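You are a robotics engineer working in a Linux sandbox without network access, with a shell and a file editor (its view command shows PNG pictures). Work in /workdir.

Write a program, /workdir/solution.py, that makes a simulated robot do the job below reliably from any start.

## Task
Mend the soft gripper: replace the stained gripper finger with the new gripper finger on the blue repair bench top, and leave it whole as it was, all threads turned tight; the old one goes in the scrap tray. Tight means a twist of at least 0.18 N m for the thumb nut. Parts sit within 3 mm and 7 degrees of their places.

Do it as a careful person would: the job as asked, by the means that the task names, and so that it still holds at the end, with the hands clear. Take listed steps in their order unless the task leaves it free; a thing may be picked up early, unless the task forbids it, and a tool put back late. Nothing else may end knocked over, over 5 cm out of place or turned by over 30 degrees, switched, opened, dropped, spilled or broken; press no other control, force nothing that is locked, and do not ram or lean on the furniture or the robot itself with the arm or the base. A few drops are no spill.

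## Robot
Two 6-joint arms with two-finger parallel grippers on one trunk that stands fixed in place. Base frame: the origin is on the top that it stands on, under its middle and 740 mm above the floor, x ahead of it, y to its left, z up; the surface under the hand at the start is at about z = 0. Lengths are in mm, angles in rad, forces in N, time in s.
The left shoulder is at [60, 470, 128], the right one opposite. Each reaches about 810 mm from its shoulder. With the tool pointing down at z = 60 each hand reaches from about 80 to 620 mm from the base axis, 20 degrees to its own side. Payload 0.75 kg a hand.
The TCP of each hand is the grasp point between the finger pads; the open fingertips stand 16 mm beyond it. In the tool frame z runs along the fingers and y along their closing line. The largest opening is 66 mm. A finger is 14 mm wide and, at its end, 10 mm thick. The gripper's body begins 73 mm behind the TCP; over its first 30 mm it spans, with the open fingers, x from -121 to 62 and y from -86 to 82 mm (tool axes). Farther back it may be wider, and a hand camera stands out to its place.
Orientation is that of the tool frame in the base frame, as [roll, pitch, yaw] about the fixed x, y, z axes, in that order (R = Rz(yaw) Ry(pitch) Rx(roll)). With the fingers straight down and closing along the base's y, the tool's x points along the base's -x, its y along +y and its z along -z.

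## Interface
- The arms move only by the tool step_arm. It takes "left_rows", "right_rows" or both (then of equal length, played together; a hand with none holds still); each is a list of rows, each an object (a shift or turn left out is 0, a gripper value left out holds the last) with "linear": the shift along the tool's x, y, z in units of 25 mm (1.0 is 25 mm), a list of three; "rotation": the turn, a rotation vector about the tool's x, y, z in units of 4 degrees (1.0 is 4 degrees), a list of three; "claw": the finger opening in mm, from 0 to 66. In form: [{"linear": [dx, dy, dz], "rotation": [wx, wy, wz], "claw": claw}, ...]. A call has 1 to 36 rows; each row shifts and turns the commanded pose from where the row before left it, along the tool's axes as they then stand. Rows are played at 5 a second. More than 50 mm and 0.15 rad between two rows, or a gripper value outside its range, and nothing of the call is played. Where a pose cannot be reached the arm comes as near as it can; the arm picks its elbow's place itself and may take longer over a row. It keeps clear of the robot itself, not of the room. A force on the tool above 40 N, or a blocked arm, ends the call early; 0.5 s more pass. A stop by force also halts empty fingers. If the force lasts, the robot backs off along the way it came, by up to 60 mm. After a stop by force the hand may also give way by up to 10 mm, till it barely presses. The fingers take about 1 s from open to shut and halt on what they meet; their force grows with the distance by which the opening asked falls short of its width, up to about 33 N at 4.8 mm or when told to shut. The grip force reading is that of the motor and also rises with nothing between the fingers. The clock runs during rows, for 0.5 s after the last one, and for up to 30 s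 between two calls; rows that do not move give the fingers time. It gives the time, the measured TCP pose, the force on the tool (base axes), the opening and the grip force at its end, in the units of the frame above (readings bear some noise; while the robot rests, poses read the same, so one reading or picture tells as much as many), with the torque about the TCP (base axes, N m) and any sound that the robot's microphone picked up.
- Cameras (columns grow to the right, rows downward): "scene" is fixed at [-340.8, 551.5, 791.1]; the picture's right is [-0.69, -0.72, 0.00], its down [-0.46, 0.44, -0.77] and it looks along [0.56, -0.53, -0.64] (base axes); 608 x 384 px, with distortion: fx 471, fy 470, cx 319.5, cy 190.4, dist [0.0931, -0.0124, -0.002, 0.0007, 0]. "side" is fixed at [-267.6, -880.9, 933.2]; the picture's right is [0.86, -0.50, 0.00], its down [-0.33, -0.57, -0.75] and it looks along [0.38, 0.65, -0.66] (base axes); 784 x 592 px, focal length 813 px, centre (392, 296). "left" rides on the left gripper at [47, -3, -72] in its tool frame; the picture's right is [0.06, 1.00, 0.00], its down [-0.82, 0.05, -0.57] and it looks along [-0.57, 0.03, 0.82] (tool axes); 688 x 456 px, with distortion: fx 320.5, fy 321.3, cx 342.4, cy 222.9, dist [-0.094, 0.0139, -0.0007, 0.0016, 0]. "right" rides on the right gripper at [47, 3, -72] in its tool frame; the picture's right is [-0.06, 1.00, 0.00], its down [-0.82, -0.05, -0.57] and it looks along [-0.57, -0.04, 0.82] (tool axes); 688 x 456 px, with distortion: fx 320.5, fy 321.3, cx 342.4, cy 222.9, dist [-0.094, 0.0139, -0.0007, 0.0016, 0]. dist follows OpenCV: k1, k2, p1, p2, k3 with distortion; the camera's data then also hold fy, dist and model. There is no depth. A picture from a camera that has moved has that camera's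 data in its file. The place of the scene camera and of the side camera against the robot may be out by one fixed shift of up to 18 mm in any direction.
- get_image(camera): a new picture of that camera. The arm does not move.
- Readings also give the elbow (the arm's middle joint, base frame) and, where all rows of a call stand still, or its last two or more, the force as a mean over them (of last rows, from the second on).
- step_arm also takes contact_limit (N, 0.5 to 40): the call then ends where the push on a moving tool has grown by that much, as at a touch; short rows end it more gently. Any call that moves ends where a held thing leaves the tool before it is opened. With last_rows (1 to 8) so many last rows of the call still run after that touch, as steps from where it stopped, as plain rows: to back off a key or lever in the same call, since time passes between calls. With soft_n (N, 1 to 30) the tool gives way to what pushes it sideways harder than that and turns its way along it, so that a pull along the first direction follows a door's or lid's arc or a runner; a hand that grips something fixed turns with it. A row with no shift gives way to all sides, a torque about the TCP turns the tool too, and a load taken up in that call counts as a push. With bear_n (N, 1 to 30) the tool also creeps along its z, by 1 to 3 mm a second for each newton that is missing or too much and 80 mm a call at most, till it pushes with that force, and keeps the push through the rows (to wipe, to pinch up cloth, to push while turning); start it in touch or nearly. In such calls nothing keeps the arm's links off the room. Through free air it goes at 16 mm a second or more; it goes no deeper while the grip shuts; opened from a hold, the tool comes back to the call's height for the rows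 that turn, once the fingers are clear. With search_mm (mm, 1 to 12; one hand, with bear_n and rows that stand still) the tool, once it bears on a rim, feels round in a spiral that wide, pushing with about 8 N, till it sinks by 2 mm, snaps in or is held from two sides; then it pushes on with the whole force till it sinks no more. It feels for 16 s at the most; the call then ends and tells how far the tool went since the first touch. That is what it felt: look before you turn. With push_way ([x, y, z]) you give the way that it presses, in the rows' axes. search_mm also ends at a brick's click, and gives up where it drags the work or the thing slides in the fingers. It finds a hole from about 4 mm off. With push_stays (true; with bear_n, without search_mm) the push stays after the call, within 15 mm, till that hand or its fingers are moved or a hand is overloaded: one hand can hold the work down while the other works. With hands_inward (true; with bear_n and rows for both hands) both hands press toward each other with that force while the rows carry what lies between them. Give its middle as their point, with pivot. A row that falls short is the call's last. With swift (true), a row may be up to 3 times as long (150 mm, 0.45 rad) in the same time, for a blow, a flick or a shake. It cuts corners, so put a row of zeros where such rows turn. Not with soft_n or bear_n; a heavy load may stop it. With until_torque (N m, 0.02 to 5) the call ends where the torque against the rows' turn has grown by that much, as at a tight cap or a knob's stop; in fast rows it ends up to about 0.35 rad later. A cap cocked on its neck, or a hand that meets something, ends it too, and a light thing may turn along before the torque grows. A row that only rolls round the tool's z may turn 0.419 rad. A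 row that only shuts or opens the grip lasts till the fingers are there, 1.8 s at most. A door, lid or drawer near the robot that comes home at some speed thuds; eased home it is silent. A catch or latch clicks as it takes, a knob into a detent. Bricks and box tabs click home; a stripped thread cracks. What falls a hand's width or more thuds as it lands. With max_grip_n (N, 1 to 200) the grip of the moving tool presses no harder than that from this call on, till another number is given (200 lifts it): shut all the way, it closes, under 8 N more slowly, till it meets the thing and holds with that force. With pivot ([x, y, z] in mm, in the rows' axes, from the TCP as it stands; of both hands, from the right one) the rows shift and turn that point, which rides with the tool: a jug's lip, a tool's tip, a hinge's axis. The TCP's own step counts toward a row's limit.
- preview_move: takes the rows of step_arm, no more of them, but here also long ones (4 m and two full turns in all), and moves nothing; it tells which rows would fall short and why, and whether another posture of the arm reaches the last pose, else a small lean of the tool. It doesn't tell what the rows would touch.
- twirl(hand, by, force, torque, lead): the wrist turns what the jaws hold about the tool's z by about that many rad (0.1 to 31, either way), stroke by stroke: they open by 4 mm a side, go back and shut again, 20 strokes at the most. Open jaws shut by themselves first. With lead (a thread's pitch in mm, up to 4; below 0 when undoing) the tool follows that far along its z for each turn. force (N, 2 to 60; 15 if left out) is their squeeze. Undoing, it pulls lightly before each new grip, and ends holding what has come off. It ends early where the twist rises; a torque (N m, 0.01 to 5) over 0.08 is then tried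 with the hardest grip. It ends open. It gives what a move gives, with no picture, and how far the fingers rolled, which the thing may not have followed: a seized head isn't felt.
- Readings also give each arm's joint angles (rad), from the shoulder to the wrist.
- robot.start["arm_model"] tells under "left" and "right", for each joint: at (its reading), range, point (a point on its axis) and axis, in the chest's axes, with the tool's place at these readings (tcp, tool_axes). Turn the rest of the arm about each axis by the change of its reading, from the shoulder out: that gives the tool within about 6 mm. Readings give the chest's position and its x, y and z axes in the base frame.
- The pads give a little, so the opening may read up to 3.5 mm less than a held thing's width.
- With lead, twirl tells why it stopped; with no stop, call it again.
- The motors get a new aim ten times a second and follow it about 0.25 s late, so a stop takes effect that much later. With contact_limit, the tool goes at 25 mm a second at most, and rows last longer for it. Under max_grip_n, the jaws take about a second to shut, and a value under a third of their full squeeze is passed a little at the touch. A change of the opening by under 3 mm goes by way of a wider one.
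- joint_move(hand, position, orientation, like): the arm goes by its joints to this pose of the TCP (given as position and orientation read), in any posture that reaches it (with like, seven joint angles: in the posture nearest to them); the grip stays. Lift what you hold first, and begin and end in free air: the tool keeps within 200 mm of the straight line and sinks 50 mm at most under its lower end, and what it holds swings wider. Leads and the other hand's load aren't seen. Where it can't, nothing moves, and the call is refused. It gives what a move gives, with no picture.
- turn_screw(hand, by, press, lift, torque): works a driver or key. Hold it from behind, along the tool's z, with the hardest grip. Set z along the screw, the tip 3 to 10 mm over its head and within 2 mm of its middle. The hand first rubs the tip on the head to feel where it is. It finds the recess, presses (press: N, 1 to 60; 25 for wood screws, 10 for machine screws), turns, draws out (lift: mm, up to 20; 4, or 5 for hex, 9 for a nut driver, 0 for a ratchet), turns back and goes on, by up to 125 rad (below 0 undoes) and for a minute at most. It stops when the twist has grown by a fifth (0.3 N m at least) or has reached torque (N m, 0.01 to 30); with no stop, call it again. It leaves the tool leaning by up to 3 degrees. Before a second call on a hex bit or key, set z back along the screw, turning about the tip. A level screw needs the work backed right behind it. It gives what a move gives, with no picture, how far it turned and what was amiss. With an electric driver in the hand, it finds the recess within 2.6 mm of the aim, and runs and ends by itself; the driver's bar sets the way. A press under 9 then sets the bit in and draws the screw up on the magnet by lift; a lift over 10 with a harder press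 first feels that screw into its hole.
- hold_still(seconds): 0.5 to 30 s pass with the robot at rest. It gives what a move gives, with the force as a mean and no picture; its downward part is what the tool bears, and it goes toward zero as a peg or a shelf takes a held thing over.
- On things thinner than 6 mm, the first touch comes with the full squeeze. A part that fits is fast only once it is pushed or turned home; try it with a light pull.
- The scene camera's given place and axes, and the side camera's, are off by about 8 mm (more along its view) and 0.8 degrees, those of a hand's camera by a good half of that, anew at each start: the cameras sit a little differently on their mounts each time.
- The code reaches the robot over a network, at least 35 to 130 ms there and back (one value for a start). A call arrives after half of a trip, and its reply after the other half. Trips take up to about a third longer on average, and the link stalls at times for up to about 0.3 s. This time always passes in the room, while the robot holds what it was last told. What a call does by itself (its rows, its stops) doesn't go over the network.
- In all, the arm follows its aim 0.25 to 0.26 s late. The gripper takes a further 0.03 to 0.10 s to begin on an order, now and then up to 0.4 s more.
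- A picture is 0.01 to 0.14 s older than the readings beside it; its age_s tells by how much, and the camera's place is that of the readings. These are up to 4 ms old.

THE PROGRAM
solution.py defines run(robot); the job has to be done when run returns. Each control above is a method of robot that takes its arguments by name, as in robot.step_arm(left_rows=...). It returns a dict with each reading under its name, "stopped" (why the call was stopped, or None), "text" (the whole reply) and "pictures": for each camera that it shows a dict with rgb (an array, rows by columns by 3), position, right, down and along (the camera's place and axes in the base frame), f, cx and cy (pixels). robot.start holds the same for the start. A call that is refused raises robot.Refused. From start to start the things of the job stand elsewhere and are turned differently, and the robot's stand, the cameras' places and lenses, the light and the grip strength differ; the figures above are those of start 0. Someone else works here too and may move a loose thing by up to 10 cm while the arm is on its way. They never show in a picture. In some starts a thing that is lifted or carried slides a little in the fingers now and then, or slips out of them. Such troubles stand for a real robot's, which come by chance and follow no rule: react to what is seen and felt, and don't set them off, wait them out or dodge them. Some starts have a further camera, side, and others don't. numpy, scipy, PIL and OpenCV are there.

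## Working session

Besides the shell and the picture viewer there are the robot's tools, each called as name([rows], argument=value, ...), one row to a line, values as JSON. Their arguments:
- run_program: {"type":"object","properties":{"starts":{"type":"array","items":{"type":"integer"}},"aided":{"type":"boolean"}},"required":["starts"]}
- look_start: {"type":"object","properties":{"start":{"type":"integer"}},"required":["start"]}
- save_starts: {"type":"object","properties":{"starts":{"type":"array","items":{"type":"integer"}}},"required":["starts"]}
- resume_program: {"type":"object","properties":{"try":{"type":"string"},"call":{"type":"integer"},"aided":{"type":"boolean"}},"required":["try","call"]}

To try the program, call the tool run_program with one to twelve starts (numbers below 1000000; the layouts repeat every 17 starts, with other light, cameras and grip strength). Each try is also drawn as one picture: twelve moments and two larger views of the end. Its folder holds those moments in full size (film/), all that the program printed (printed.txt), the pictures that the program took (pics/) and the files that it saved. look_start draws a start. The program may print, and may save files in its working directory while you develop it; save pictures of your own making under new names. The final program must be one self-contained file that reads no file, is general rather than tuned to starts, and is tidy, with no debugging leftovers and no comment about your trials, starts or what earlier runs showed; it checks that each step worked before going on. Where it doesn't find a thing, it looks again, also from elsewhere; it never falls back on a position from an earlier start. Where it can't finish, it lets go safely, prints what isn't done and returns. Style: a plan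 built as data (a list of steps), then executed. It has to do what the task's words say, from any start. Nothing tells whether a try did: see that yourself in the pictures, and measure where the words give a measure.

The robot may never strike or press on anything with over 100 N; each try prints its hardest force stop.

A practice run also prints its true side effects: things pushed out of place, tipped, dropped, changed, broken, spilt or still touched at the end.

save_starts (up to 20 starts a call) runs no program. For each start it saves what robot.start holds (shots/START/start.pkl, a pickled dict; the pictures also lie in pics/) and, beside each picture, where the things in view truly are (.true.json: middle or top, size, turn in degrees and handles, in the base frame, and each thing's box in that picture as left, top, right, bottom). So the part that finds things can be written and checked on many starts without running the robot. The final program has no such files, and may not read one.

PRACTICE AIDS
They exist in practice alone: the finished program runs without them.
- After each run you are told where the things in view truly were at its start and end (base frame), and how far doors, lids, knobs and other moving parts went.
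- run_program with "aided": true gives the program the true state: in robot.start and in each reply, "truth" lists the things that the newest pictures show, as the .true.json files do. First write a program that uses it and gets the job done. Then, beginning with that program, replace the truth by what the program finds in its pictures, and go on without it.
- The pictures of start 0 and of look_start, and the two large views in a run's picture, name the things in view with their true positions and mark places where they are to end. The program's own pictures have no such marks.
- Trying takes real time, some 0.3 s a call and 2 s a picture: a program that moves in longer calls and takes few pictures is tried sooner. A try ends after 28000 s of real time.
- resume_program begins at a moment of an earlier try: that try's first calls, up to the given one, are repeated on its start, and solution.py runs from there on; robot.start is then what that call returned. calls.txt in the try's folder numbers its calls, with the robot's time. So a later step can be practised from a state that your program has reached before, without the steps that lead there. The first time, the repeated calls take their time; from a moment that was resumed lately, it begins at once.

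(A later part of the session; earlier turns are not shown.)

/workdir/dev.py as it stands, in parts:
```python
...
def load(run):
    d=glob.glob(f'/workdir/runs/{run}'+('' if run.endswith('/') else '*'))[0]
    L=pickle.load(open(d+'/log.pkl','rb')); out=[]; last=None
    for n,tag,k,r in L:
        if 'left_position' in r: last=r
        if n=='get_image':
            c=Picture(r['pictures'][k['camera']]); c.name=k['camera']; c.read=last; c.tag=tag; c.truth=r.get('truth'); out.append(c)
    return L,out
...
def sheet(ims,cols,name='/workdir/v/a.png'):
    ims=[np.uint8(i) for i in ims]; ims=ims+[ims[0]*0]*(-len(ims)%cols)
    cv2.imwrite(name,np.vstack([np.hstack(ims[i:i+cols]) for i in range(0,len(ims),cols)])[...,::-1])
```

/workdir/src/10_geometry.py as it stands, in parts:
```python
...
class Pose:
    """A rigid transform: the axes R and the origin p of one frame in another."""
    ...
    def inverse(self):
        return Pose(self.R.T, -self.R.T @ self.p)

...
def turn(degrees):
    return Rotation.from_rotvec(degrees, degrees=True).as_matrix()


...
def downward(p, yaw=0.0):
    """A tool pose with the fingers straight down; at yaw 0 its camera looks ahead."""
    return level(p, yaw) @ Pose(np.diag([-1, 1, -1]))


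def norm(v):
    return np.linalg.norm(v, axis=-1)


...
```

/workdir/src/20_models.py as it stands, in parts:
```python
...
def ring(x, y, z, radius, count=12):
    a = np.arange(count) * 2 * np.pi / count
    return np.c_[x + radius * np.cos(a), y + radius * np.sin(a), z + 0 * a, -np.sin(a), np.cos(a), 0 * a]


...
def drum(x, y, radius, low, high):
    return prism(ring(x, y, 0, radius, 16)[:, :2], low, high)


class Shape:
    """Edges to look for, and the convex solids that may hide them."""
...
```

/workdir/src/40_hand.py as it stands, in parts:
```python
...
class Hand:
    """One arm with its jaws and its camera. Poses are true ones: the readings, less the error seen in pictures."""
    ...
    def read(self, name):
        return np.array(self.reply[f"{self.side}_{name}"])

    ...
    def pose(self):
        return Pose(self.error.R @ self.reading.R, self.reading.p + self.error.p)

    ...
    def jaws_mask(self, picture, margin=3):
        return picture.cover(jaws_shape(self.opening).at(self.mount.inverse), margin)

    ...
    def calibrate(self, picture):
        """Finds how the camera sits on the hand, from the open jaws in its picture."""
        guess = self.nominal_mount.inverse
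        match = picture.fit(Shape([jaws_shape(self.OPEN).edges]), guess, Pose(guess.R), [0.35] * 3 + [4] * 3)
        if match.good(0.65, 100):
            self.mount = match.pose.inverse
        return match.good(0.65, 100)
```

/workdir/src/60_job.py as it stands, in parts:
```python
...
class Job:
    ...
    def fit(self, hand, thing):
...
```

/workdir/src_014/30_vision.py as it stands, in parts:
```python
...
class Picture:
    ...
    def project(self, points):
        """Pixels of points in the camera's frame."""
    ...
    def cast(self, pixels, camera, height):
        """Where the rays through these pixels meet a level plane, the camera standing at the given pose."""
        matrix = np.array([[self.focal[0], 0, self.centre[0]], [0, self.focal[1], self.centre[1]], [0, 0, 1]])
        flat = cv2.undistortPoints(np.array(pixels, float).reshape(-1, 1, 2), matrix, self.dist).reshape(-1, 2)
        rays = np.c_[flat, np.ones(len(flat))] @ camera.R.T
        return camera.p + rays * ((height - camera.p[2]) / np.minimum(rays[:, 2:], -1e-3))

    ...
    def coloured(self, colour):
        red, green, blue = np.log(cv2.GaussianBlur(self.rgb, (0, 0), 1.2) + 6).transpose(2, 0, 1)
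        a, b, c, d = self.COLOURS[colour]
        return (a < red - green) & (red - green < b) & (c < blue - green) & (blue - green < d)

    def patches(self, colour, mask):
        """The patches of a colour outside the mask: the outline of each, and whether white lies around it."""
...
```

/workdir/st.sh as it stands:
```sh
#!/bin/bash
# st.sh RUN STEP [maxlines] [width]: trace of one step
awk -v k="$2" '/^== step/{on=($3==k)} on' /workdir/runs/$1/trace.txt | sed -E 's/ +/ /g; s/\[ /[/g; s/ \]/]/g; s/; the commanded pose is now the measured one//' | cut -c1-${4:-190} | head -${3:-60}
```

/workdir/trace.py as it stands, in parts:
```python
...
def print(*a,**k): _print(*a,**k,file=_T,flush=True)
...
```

View /workdir/v/a.png

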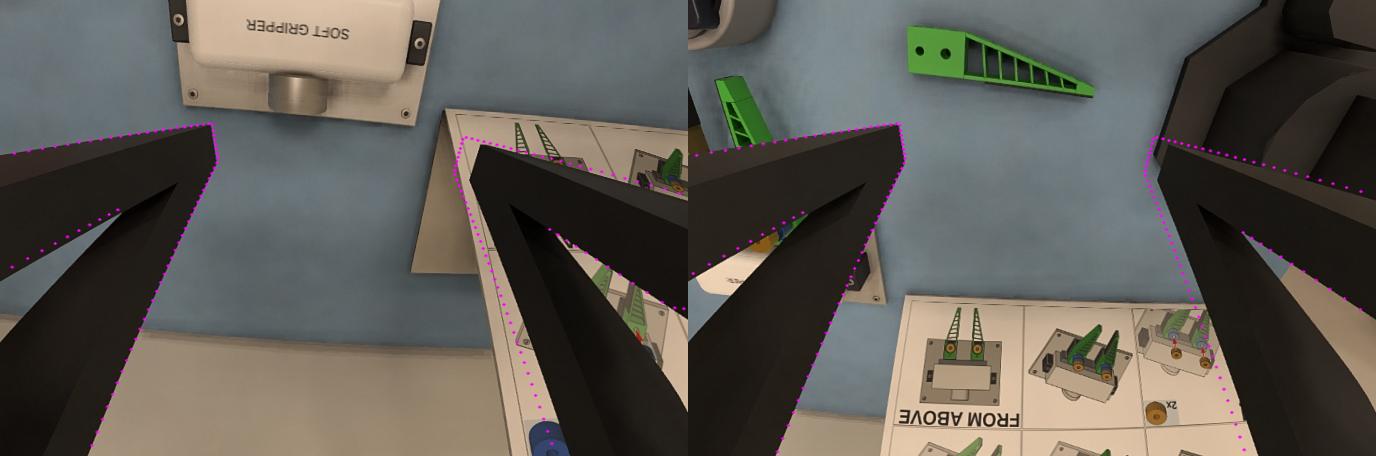

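```bash
cd /workdir && cat > t23.py <<'E'
exec(open('dev.py').read())
import sys
for s in sys.argv[2:]:
    L=pickle.load(open(f'runs/{sys.argv[1]}_start{s}/log.pkl','rb'))
    held={}; 
    for n,tag,k,r in L[1:]:
        if n not in('step_arm','joint_move'): continue
        for side in('left','right'):
            w=r[side+'_width']; g=r[side+'_grip_force']; p=np.array(r[side+'_position'])
            on=10<w<35 and g>4
            if on and side not in held: held[side]=dict(t=r['time_s'],w=w,p=p,d=0,tag=tag,p0=p)
            if side in held:
                H=held[side]; H['d']+=norm(p-H['p']); H['p']=p
                if not on:
                    if H['d']>40: print(s,side,'w',H['w'],'calls',H['tag'],tag,'dur',round(r['time_s']-H['t']),'dist',round(H['d']),'end',p,'LOST' if w<10 else '',r.get('stopped') or '' if w<10 else '')
                    del held[side]
E
python3 t23.py 016 15 17 18 19 20 21 23 24 25 29 31 | cut -c1-150; for s in 17 18 20 21 25; do echo $s; grep -h " hold " runs/016_start$s/trace.txt | sed -E 's/ +/ /g; s/.*locate ([a-z]+ [a-z]*).*hold (\[[^]]*\] \[[^]]*\]).*/\1 \2/' | tr '\n' ';' | cut -c1-900; echo; done
```

```text
15 right w 25.0 calls 50 63 dur 29 dist 306 end [ 276.3 -126.    23.9]  
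15 right w 26.7 calls 71 82 dur 17 dist 384 end [ 340.6 -127.2   19.6]  
15 right w 30.9 calls 91 104 dur 21 dist 643 end [ 166.4 -249.7   23.7]  
15 left w 24.5 calls 123 134 dur 23 dist 435 end [112.  262.6  26.3]  
15 left w 30.8 calls 145 160 dur 23 dist 450 end [184.8   5.2  49. ]  
15 right w 27.0 calls 174 193 dur 28 dist 388 end [184.4   2.4  70.7]  
15 right w 24.9 calls 213 231 dur 35 dist 286 end [185.1   1.4  86.3]  
17 right w 24.5 calls 53 67 dur 31 dist 316 end [ 275.1 -167.8   18.7]  
17 right w 26.9 calls 75 85 dur 16 dist 377 end [ 342.4 -166.8   19.8]  
17 right w 30.9 calls 94 106 dur 19 dist 624 end [ 179.4 -283.2   24.5]  
17 left w 31.3 calls 124 146 dur 39 dist 491 end [193.1 -29.1  48.3]  
17 right w 26.7 calls 160 173 dur 54 dist 341 end [187.8 -37.9 135.3] LOST stopped in row 21 (right hand): the held thing left the tool; the commanded
18 right w 24.1 calls 54 65 dur 25 dist 290 end [ 265.4 -165.    27.7]  
18 right w 27.0 calls 75 85 dur 16 dist 380 end [ 338.7 -164.6   17. ]  
18 right w 31.1 calls 95 107 dur 19 dist 630 end [ 176.6 -280.    21.4]  
18 left w 30.9 calls 126 142 dur 33 dist 440 end [186.3 -37.8  51.6]  
18 right w 26.1 calls 160 190 dur 150 dist 418 end [186.8 -40.1 138.2] LOST stopped in row 9 (right hand): the held thing left the tool; the commanded
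19 right w 24.6 calls 53 66 dur 30 dist 311 end [ 269.3 -166.7   20.7]  
19 right w 26.8 calls 74 85 dur 17 dist 379 end [ 332.3 -168.3   20. ]  
19 right w 31.0 calls 94 112 dur 25 dist 888 end [ 152.3 -287.    23.5]  
19 left w 30.7 calls 130 145 dur 30 dist 417 end [187.9 -40.6  48.1]  
19 right w 26.9 calls 160 174 dur 22 dist 381 end [178.2 -39.8  68.7]  
19 right w 25.0 calls 186 203 dur 27 dist 307 end [177.9 -42.5  89. ]  
20 right w 24.5 calls 50 64 dur 30 dist 316 end [ 275.6 -173.4   20.8]  
20 right w 26.6 calls 73 83 dur 15 dist 375 end [ 342.6 -172.4   19.8]  
20 right w 30.7 calls 92 112 dur 27 dist 1089 end [ 173.7 -289.6   25.8]  
20 left w 31.0 calls 130 131 dur 2 dist 84 end [ 17.4 293.4 101.6] LOST stopped in row 10 (left hand): the held thing left the tool; the commanded pos
20 left w 31.0 calls 144 160 dur 28 dist 547 end [193.7 -29.9  48. ]  
20 right w 26.3 calls 174 241 dur 305 dist 596 end [186.3 -41.9 136.6] LOST stopped in row 22 (right hand): the held thing left the tool; the commande
21 right w 24.4 calls 60 73 dur 29 dist 306 end [ 273.4 -170.7   25.6]  
21 right w 26.8 calls 83 93 dur 15 dist 383 end [ 343.5 -170.2   21.3]  
21 right w 31.0 calls 102 117 dur 22 dist 821 end [ 180.  -296.5   25.1]  
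21 left w 31.2 calls 134 153 dur 32 dist 481 end [182.2 -42.3  52.1]  
21 right w 26.9 calls 168 252 dur 382 dist 990 end [ 352.9 -157.7   32.1] LOST stopped (right hand): the force on the tool passed its limit at 40 N (t
23 right w 24.2 calls 49 63 dur 30 dist 309 end [ 267.1 -163.5   20.1]  
23 right w 27.2 calls 71 81 dur 15 dist 374 end [ 333.7 -162.5   20.8]  
23 right w 30.9 calls 90 108 dur 25 dist 889 end [ 164.2 -279.8   24.1]  
23 left w 31.6 calls 144 177 dur 49 dist 815 end [188.  -36.2  46.5]  
23 right w 26.3 calls 192 281 dur 386 dist 976 end [ 339.8 -150.8   16.3]  
24 right w 24.5 calls 52 65 dur 29 dist 309 end [ 279.9 -121.7   19.6]  
24 right w 26.6 calls 73 83 dur 15 dist 382 end [ 346.1 -123.7   16.9]  
24 right w 31.1 calls 93 116 dur 30 dist 1161 end [ 184.  -240.2   22. ]  
24 left w 31.2 calls 133 147 dur 26 dist 498 end [183.3  13.5  49.9]  
24 right w 26.0 calls 161 250 dur 420 dist 1158 end [ 355.7 -110.4   17. ]  
25 right w 24.4 calls 47 61 dur 31 dist 312 end [ 270.1 -167.4   22.6]  
25 right w 26.8 calls 69 79 dur 15 dist 374 end [ 331.7 -168.1   21.3]  
25 right w 30.6 calls 88 92 dur 8 dist 377 end [  47.  -281.5  234.7] LOST stopped in row 13 (right hand): the held thing left the tool; the commanded
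25 right w 31.1 calls 108 109 dur 3 dist 92 end [ 81.  -97.5 113.1] LOST stopped in row 12 (right hand): the held thing left the tool; the commanded p
29 right w 24.4 calls 49 62 dur 29 dist 306 end [ 267.2 -164.5   23.8]  
29 right w 26.9 calls 70 80 dur 15 dist 381 end [ 335.8 -164.2   20.9]  
29 right w 31.0 calls 89 103 dur 21 dist 773 end [ 160.  -295.1   32.2]  
31 right w 24.3 calls 48 61 dur 30 dist 311 end [ 267.4 -162.2   22.1]  
31 right w 26.8 calls 69 79 dur 16 dist 383 end [ 334.8 -161.4   20.3]  
31 right w 31.0 calls 88 106 dur 26 dist 894 end [ 155.4 -279.8   24.9]  
31 left w 31.1 calls 124 141 dur 27 dist 530 end [184.5 -31.7  49.3]  
31 right w 26.9 calls 155 173 dur 26 dist 392 end [175.6 -36.2  71.2]  
31 right w 24.4 calls 185 203 dur 36 dist 317 end [176.9 -34.8  87.3]  
17
thumb nut [-2. 0. 19.] [-0.5 -0. ];thumb nut [-2.3 -0.1 19.5] [-0.2 0. ];collar  [ 0.7 0.1 19. ] [0.7 0. ];collar  [-0.1 -0. 20. ] [1.6 0.1];stained finger [ 3.2 -0.1 20. ] [ 0.1 -0.1];stained finger [ 2.4 -0. 21.3] [ 3.9 -0. ];new finger [ 4.8 0. 19.2] [-0.3 0.1];new finger [ 5.2 0.1 18.8] [0.7 0.2];new finger [ 5.2 0. 18.8] [0.6 0.3];new finger [ 5.3 0. 18.8] [0.7 0.4];collar  [-0.9 -0.2 20. ] [-0. 0.3];

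18
thumb nut [-5.5 -0.3 30.2] [-7.9 0.6];thumb nut [-3.3 -0.2 30.3] [-15.8 0.8];collar  [-0.9 0. 16.8] [1.6 0.1];collar  [-1.2 -0. 16.9] [2.3 0.1];stained finger [ 3.3 -0.3 17.8] [ 1.2 -0.1];stained finger [ 3.3 -0.1 17.7] [ 1.2 -0.2];new finger [ 4.4 0. 18.7] [ 0.2 -0.2];new finger [ 3.7 -0. 19.4] [ 0.9 -0.3];new finger [ 3.6 -0. 19.4] [ 1. -0.3];new finger [ 3.9 0. 19.4] [ 2.1 -0.3];collar  [ 1.3 0.2 20.9] [-0. -0.7];

20
thumb nut [-0.8 -0.1 20.3] [-0. 0.];thumb nut [-0.9 -0.1 20.5] [0.1 0.1];collar  [ 0.9 0. 18.3] [1.9 0.1];collar  [ 0.9 -0. 18.3] [2.4 0.1];stained finger [ 3.2 -0.1 19.2] [ 1.6 -0. ];stained finger [ 2.4 -0.1 20. ] [2.9 0. ];new finger [ 3.4 -0.1 19.5] [ 0.3 -0.1];new finger [ 3.5 -0. 19.4] [ 0.2 -0. ];new finger [ 3.5 -0.1 19.4] [-0.1 -0. ];new finger [ 3.4 -0.1 19.5] [-0.2 -0. ];collar  [-0.1 -0.2 19.4] [0.1 0.8];

21
thumb nut [-0.4 0.1 20.7] [-0.8 0. ];thumb nut [-1.3 -0.1 24.7] [-1.9 -0. ];collar  [ 0.7 -0.1 18.8] [1.9 0.1];collar  [ 0.5 -0. 18.8] [2.3 0.2];stained finger [ 4.9 -0.2 20.2] [ 0.2 -0. ];stained finger [ 5. -0.1 20.3] [1.8 0.1];new finger [ 4.5 -0.2 20.3] [ 0.4 -0.1];new finger [ 4.7 -0.1 20.2] [ 0.3 -0.1];new finger [ 4.4 -0.2 20.4] [-1. -0.1];new finger [ 4.4 -0.2 20.4] [-1. -0.1];collar  [-0.3 -0.2 19.2] [0.1 0.1];collar  [ 1.9 0.6 31.7] [-3.3 -3.4];

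25
thumb nut [ 0.3 -0. 19.6] [-0.3 -0. ];thumb nut [-0.2 -0. 20.1] [-0.1 0. ];collar  [-2.2 -0. 18.2] [1. 0.];collar  [-3.5 -0.1 19.4] [0. 0.2];stained finger [ 0.8 -0.1 20.5] [0.6 0. ];
```

```bash
cd /workdir && ./st.sh 016_start18 5 90 200 | tail -9; ./st.sh 016_start20 11 90 200 | sed -n '6,22p'; cat > t24.py <<'E'
exec(open('dev.py').read())
import sys
def show(run,a,b,name):
    L=pickle.load(open(f'runs/{run}/log.pkl','rb'))
    for n,tag,k,r in L[1:]:
        if a<=tag<=b: print(tag,n,r.get('time_s'),list(r.get('pictures',{})),r.get('right_width'),r.get('right_grip_force'),r.get('left_width'),[(t['centre'],t['yaw'],t['tilt']) for t in r.get('truth',[]) if t['name']==name and abs(t['centre'][1]-38)>2],[l for l in r['text'].split('\n') if 'sound' in l or 'heard' in l])
show('016_start20',129,133,'gripper finger')
show('016_start25',88,94,'stained gripper finger')
show('016_start25',108,111,'stained gripper finger')
show('016_start18',54,60,'thumb nut')
E
python3 t24.py
```

```text
 49 104s jaws 38 [195.9 -43.5 89.9] F[0.4 -0.7 -1.3] Tz0.00 w37.9/0
 50 108s roll 320 {} [195.8 -43. 90.2] twist -159 F[0.8 0.8 0.] Tz0.01 w37.9/0
 51 109s jaws 0 [194.9 -42.7 90.4] F[0.6 1.2 1.] Tz0.05 w24.8/33
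 52 113s roll -320 {} [195.6 -43.5 91.1] twist 160 F[1.2 2.6 -1.1] Tz-0.01 w24.7/33
 54 116s settle [194.8 -44.8 100.] F[-0.6 1.2 -1.] Tz-0.01 w24.1/33
 54 116s bear -4 7 {} [194.8 -44.8 100.] F[-0.6 1.2 -1.] Tz-0.01 w24.1/33
 55 118s shift r [194.8 -44.8 115.] gap [0.1 0.1 2.1] [0.2 -0. 0.] F[-1.1 0.5 -2.9] Tz0.03 w24.1/33 load@stud[-0.7 -0.9 92.9]
 56 118s locate thumb nut 0.32/52 NONE [194.7 -45.1 100.9] true [([179.0, -42.0, 93.0], 69.0, 16)]
 56 118s locate thumb nut 0.46/64 [190.4 -50.2 90.7] -128.0 tilt [-4.1 -6.1] hold [-5.5 -0.3 30.2] [-7.9 0.6] true [([179.0, -42.0, 93.0], 69.0, 16)]
 123 232s shift l [16.2 268.8 130.] gap [-0.9 0.8 0.1] [0.6 0.1 0.1] F[-0.5 0.2 1.6] Tz0.05 w51.9/0
 124 233s shift l [16.2 268.8 74.6] gap [-1.4 1.3 -0.3] [-0.1 -0.1 -0.2] F[0. -0.7 1.7] Tz-0.03 w51.9/0
 125 233s locate new finger 0.87/100 [56.1 291.4 12.1] -150.5 tilt [-0.5 -0.7] true [([46.0, 310.0, 10.0], 211.0, 0)]
 126 235s shift l [14.2 268.7 53.4] gap [1.9 0.2 -0.] [0.1 0.2 -0.1] F[0.7 -1.7 2.] Tz0.01 w51.9/0
 127 237s shift l [14.2 268.7 38.4] gap [-0.2 0.1 -0.] [-0.2 -0.2 0.2] F[0.3 -0.3 2.1] Tz0.03 w51.9/0
 128 239s lower l [14.2 268.7 21.4] gap [-0.7 1.9 -1.9] [0. 0. 0.1] F[-0.6 0.1 0.7] Tz0.02 w51.9/0
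 129 240s lower l [14.2 268.7 21.4] gap [0.2 -0.2 1.] [0.2 -0. -0.] F[0. -1.2 0.1] Tz0.03 w51.9/0
 130 241s jaws 0 [13.5 269.1 20.4] F[-0.6 -2.2 4.6] Tz0.00 w31.0/33
 STOP 131 stopped in row 10 (left hand): the held thing left the tool
 132 244s settle [8.8 272.2 103.7] F[-0.1 -1.5 1.1] Tz-0.03 w0.0/17
 132 244s shift l [13.5 269.1 115.] gap [4.7 -3.1 11.3] [-0. -0.7 0.3] F[-0.1 -1.5 1.1] Tz-0.03 w0.0/17
 the left hand met something, or lost its load
 133 246s jaws 46 [8. 273.3 103.4] F[-0.8 -2.9 -0.2] Tz-0.01 w46.0/0
 134 248s shift l [8. 273.3 130.] gap [1.7 -5.8 2.] [-0.8 -0.7 0.2] F[0. 0.6 -2.1] Tz-0.03 w46.0/0
 135 255s shift l [-9.4 294.6 220.] gap [1. 3.1 -2.2] [-0. -0.1 0.4] F[0.1 -0.1 -1.5] Tz-0.01 w46.0/0
 136 255s locate new finger 0.28/200 NONE [50.6 294.6 93.7] true [([40.0, 317.0, 10.0], 211.0, 0)]
 136 255s locate new finger 0.86/200 [57.8 292.7 10.4] -149.4 tilt [-1.2 1.1] true [([40.0, 317.0, 10.0], 211.0, 0)]
129 step_arm 239.6 [] 54.0 0.0 51.9 [([46.0, 310.0, 10.0], 121.0, 0)] []
130 step_arm 241.0 [] 54.0 0.1 31.0 [([46.0, 310.0, 10.0], 122.0, 1)] []
131 step_arm 243.5 [] 54.0 0.1 0.0 [([40.0, 317.0, 10.0], 121.0, 0)] []
132 joint_move 244.3 [] 54.0 0.1 0.0 [([40.0, 317.0, 10.0], 121.0, 0)] []
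133 step_arm 245.8 [] 54.0 0.1 46.0 [([40.0, 317.0, 10.0], 121.0, 0)] []
88 step_arm 176.7 [] 30.6 32.6 66.2 [([138.0, -37.0, 39.0], -90.0, 2)] []
89 step_arm 179.1 [] 30.6 33.0 66.2 [([141.0, -35.0, 99.0], -91.0, 2)] []
90 get_image None ['right'] None None None [([141.0, -35.0, 99.0], -91.0, 2)] []
91 step_arm 181.2 [] 30.6 32.6 66.2 [([142.0, -34.0, 120.0], -92.0, 2)] []
92 step_arm 184.5 [] 0.0 22.7 66.2 [([43.0, -120.0, 10.0], -59.0, 0)] []
93 joint_move 185.3 [] 0.0 22.1 66.2 [([43.0, -120.0, 10.0], -59.0, 0)] []
94 step_arm 186.8 [] 45.9 0.0 66.2 [([43.0, -120.0, 10.0], -59.0, 0)] []
108 step_arm 205.2 [] 31.1 33.4 66.2 [([44.0, -120.0, 10.0], -59.0, 0)] []
109 step_arm 208.1 [] 0.0 26.0 66.2 [([56.0, -120.0, 10.0], -60.0, 0)] []
110 joint_move 208.9 [] 0.0 25.6 66.2 [([56.0, -120.0, 10.0], -60.0, 0)] []
111 step_arm 210.4 [] 46.5 0.0 66.2 [([56.0, -120.0, 10.0], -60.0, 0)] []
54 joint_move 115.7 [] 24.1 32.9 66.2 [([179.0, -42.0, 79.0], -21.0, 17)] []
55 step_arm 117.5 [] 24.1 32.6 66.2 [([179.0, -42.0, 93.0], -21.0, 16)] []
56 get_image None ['right'] None None None [([179.0, -42.0, 93.0], -21.0, 16)] []
57 step_arm 120.1 [] 24.1 32.4 66.2 [([179.0, -41.0, 111.0], -21.0, 16)] []
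58 step_arm 127.9 [] 24.1 33.1 66.2 [([250.0, -132.0, 117.0], 153.0, 10)] []
59 step_arm 131.6 [] 24.1 32.7 66.2 [([269.0, -164.0, 116.0], 108.0, 9)] []
60 step_arm 133.4 [] 24.1 33.2 66.2 [([268.0, -165.0, 49.0], 107.0, 8)] []
```

```bash
cd /workdir && python3 - <<'E'
import re,glob,numpy as np,collections
for d in sorted(glob.glob('runs/01[46]_start*')):
    T=open(d+'/trace.txt').read()
    s=[float(m) for m in re.findall(r'sight (?:\S+ )*?(0\.\d+)/\d+ \[',T)]
    o=collections.defaultdict(list)
    for n,sh,rest in re.findall(r'locate (\w+ ?\w*) (0\.\d+)/\d+ (.*)',T):
        if not rest.startswith('NONE'): o[n.strip()].append(float(sh))
    if s: print(d[5:],'sight %.2f %.2f'%(min(s),np.median(s)),' '.join('%s %.2f/%.2f'%(k[:6],min(v),np.median(v)) for k,v in o.items()),'reach',T.count('out of reach'))
E
cat > t25.py <<'E'
exec(open('dev.py').read())
ims=[]
def crop(c,p,k=3,h=55):
    u=c.project(c.pose.inverse(np.array(p,float))); u=np.clip(u.astype(int),h,c.size-h)
    return cv2.resize(c.rgb[u[1]-h:u[1]+h,u[0]-h:u[0]+h],None,fx=k,fy=k,interpolation=cv2.INTER_CUBIC).clip(0,255)
for run,name,lo,n in (('016_start17/','clamp collar',174,2),('016_start18/','clamp collar',192,2),('016_start18/','thumb nut',55,2),('011_start0/','thumb nut',60,2),('011_start1/','thumb nut',60,2),('011_start2/','thumb nut',60,2)):
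    L,P=load(run); k=0
    for c in P:
        T=[t for t in c.truth or [] if t['name']==name and norm(np.array(t['centre'][:2])-[182,38])>4 and t['tilt']>10]
        if c.tag>=lo and T and k<n:
            print(run,c.tag,T[0]['centre'],T[0]['tilt']); ims.append(crop(c,T[0]['centre'])); k+=1
sheet(ims,4)
E
python3 t25.py
```

```text
014_start0 sight 0.63 0.72 scrap  0.97/0.97 thumb  0.54/0.65 collar 0.65/0.82 staine 0.78/0.79 new fi 0.73/0.78 reach 0
014_start1 sight 0.68 0.75 scrap  0.97/0.97 thumb  0.55/0.70 collar 0.66/0.82 staine 0.79/0.79 new fi 0.79/0.83 reach 0
014_start10 sight 0.67 0.74 scrap  0.93/0.96 thumb  0.55/0.65 collar 0.62/0.69 staine 0.79/0.86 new fi 0.80/0.83 reach 0
014_start12 sight 0.60 0.69 scrap  0.97/0.97 thumb  0.60/0.70 collar 0.66/0.74 staine 0.79/0.86 new fi 0.48/0.81 reach 0
014_start13 sight 0.68 0.77 scrap  0.98/0.98 thumb  0.57/0.65 collar 0.62/0.77 staine 0.81/0.81 new fi 0.74/0.78 reach 0
014_start15 sight 0.75 0.78 scrap  0.98/0.98 thumb  0.61/0.70 collar 0.70/0.77 staine 0.82/0.84 new fi 0.62/0.75 reach 0
014_start16 sight 0.64 0.74 scrap  0.98/0.98 thumb  0.57/0.65 collar 0.68/0.73 staine 0.78/0.83 new fi 0.80/0.82 reach 0
014_start2 sight 0.62 0.70 scrap  0.95/0.97 thumb  0.57/0.64 collar 0.63/0.71 staine 0.79/0.83 new fi 0.79/0.84 reach 0
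014_start3 sight 0.60 0.71 scrap  0.97/0.97 thumb  0.61/0.70 collar 0.67/0.74 staine 0.78/0.84 new fi 0.81/0.82 reach 0
014_start4 sight 0.66 0.76 scrap  0.94/0.96 thumb  0.65/0.73 collar 0.71/0.72 staine 0.76/0.86 new fi 0.78/0.83 reach 0
014_start5 sight 0.60 0.67 scrap  0.92/0.95 thumb  0.52/0.66 collar 0.59/0.68 staine 0.80/0.83 new fi 0.80/0.83 reach 0
014_start9 sight 0.70 0.76 scrap  0.96/0.97 thumb  0.62/0.71 collar 0.64/0.77 staine 0.78/0.81 new fi 0.76/0.79 reach 0
016_start15 sight 0.70 0.78 scrap  0.95/0.98 thumb  0.54/0.68 collar 0.68/0.77 staine 0.81/0.84 new fi 0.64/0.82 reach 0
016_start17 sight 0.72 0.75 scrap  0.91/0.95 thumb  0.57/0.66 collar 0.59/0.83 staine 0.66/0.80 new fi 0.73/0.81 reach 1
016_start18 sight 0.75 0.79 scrap  0.97/0.98 thumb  0.46/0.57 collar 0.48/0.74 staine 0.74/0.82 new fi 0.75/0.78 reach 21
016_start19 sight 0.65 0.80 scrap  0.94/0.94 thumb  0.59/0.68 collar 0.61/0.78 staine 0.77/0.81 new fi 0.81/0.82 reach 1
016_start20 sight 0.74 0.77 scrap  0.94/0.95 thumb  0.59/0.70 collar 0.71/0.84 staine 0.70/0.81 new fi 0.76/0.85 reach 20
016_start21 sight 0.71 0.73 scrap  0.86/0.95 thumb  0.54/0.57 collar 0.63/0.78 staine 0.74/0.80 new fi 0.76/0.83 reach 19
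016_start23 sight 0.74 0.81 scrap  0.92/0.95 thumb  0.60/0.68 collar 0.67/0.79 staine 0.77/0.79 new fi 0.66/0.79 reach 26
016_start24 sight 0.69 0.77 scrap  0.94/0.94 thumb  0.57/0.65 collar 0.63/0.77 staine 0.73/0.80 new fi 0.82/0.84 reach 16
016_start25 sight 0.70 0.72 scrap  0.90/0.93 thumb  0.57/0.62 collar 0.63/0.71 staine 0.71/0.79 reach 19
016_start29 sight 0.73 0.74 scrap  0.93/0.95 thumb  0.53/0.66 collar 0.65/0.82 staine 0.50/0.69 new fi 0.84/0.93 reach 65
016_start31 sight 0.68 0.71 scrap  0.94/0.96 thumb  0.54/0.68 collar 0.66/0.80 staine 0.75/0.80 new fi 0.75/0.76 reach 1
016_start18/ 195 [220.0, -20.0, 59.0] 132
016_start18/ 197 [220.0, -20.0, 59.0] 132
016_start18/ 56 [179.0, -42.0, 93.0] 16
011_start1/ 71 [126.0, -143.0, 8.0] 180
011_start1/ 74 [126.0, -143.0, 8.0] 180
011_start2/ 64 [109.0, 58.0, 13.0] 90
011_start2/ 67 [109.0, 58.0, 13.0] 90
```

View /workdir/v/a.png

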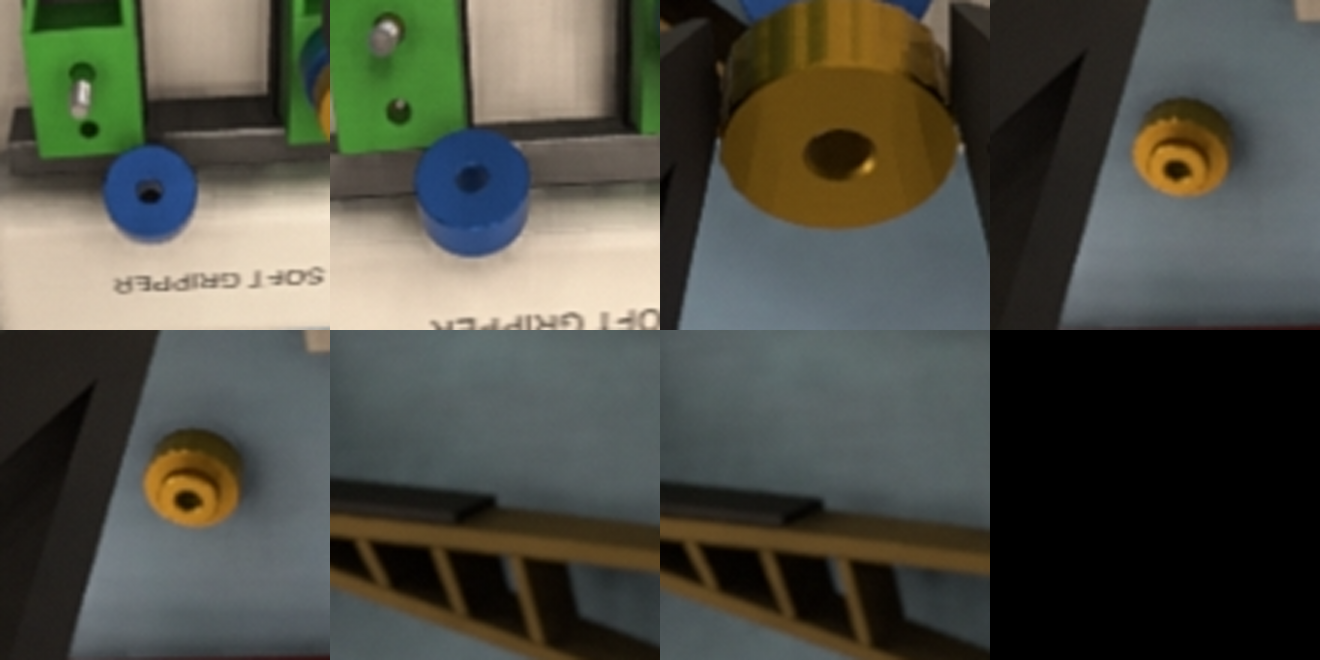

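```bash
cd /workdir && cat > t26.py <<'E'
exec(open('dev.py').read())
L,P=load('011_start1/')
for c in P:
    if c.tag in(71,74):
        m=c.coloured('brass'); 
        for o,_ in c.patches('brass',np.zeros(m.shape,bool)):
            w=c.cast(o,c.pose,8).mean(0)
            if norm(w[:2]-[126,-143])<35: break
        G=Pose(turn([180,0,0]),[w[0],w[1],16]); eye=c.pose.inverse
        best=[]
        for hz in (3,4,5,6,7):
          for hr in (6,6.5,7,7.5,8):
            S=Shape([ring(0,0,16,12.7,32),ring(0,0,hz,12.7,32),ring(0,0,0,hr,20),ring(0,0,hz,hr,20),ring(0,0,0,3.5,16)],[drum(0,0,12.6,hz,16),drum(0,0,hr,0,hz+1)])
            r=c.fit(S,eye@G,eye@G,[2,2,0,4,4,6]); best.append((round(r.share,2),hz,hr,(c.pose@r.pose).p[2].round(1)))
        print(sorted(best)[::-1][:6])
# in hand
import sys,types
for run in ('016_start31/','016_start19/','016_start15/'):
    L,P=load(run)
    class R: start=L[0][3]
    h=Hand(R,'right'); h.calibrate(Picture(R.start['pictures']['right']))
    for c in P:
        if c.name=='right' and 23<c.read['right_width']<25.5 and c.read['right_grip_force']>10 and c.tag<70:
            h.reply=c.read; G=h.mount.inverse@downward((0,0,20)).inverse; out=[]
            for hz in (2,3,4,4.5,5,5.5,6,7,8):
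                S=Shape([ring(0,0,16,12.6,32),ring(0,0,hz,12.8,32),ring(0,0,16,3.5,16)],[drum(0,0,12.6,hz,16)])
                r=c.fit(S,G,G,[.5,1.5,0,2,.5,2],h.jaws_mask(c,1)); out.append((hz,round(r.share,2)))
            print(run,c.tag,out)
E
python3 t26.py
```

```text
[(np.float64(0.75), 6, 8, np.float64(7.9)), (np.float64(0.75), 6, 7.5, np.float64(8.5)), (np.float64(0.74), 6, 7, np.float64(8.9)), (np.float64(0.71), 5, 8, np.float64(9.3)), (np.float64(0.7), 7, 7, np.float64(11.3)), (np.float64(0.68), 7, 7.5, np.float64(10.8))]
[(np.float64(0.75), 6, 8, np.float64(7.6)), (np.float64(0.73), 6, 7.5, np.float64(8.3)), (np.float64(0.73), 6, 7, np.float64(8.6)), (np.float64(0.7), 5, 8, np.float64(9.5)), (np.float64(0.69), 7, 7.5, np.float64(10.5)), (np.float64(0.68), 7, 7, np.float64(11.1))]
016_start31/ 52 [(2, np.float64(0.68)), (3, np.float64(0.67)), (4, np.float64(0.73)), (4.5, np.float64(0.78)), (5, np.float64(0.81)), (5.5, np.float64(0.8)), (6, np.float64(0.79)), (7, np.float64(0.76)), (8, np.float64(0.75))]
016_start31/ 57 [(2, np.float64(0.59)), (3, np.float64(0.63)), (4, np.float64(0.71)), (4.5, np.float64(0.75)), (5, np.float64(0.77)), (5.5, np.float64(0.78)), (6, np.float64(0.76)), (7, np.float64(0.81)), (8, np.float64(0.75))]
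016_start19/ 57 [(2, np.float64(0.65)), (3, np.float64(0.69)), (4, np.float64(0.78)), (4.5, np.float64(0.79)), (5, np.float64(0.77)), (5.5, np.float64(0.75)), (6, np.float64(0.69)), (7, np.float64(0.65)), (8, np.float64(0.71))]
016_start19/ 62 [(2, np.float64(0.58)), (3, np.float64(0.63)), (4, np.float64(0.73)), (4.5, np.float64(0.74)), (5, np.float64(0.71)), (5.5, np.float64(0.71)), (6, np.float64(0.69)), (7, np.float64(0.78)), (8, np.float64(0.73))]
016_start15/ 54 [(2, np.float64(0.59)), (3, np.float64(0.58)), (4, np.float64(0.67)), (4.5, np.float64(0.7)), (5, np.float64(0.72)), (5.5, np.float64(0.77)), (6, np.float64(0.8)), (7, np.float64(0.81)), (8, np.float64(0.72))]
016_start15/ 59 [(2, np.float64(0.51)), (3, np.float64(0.5)), (4, np.float64(0.59)), (4.5, np.float64(0.68)), (5, np.float64(0.69)), (5.5, np.float64(0.71)), (6, np.float64(0.73)), (7, np.float64(0.78)), (8, np.float64(0.74))]
```

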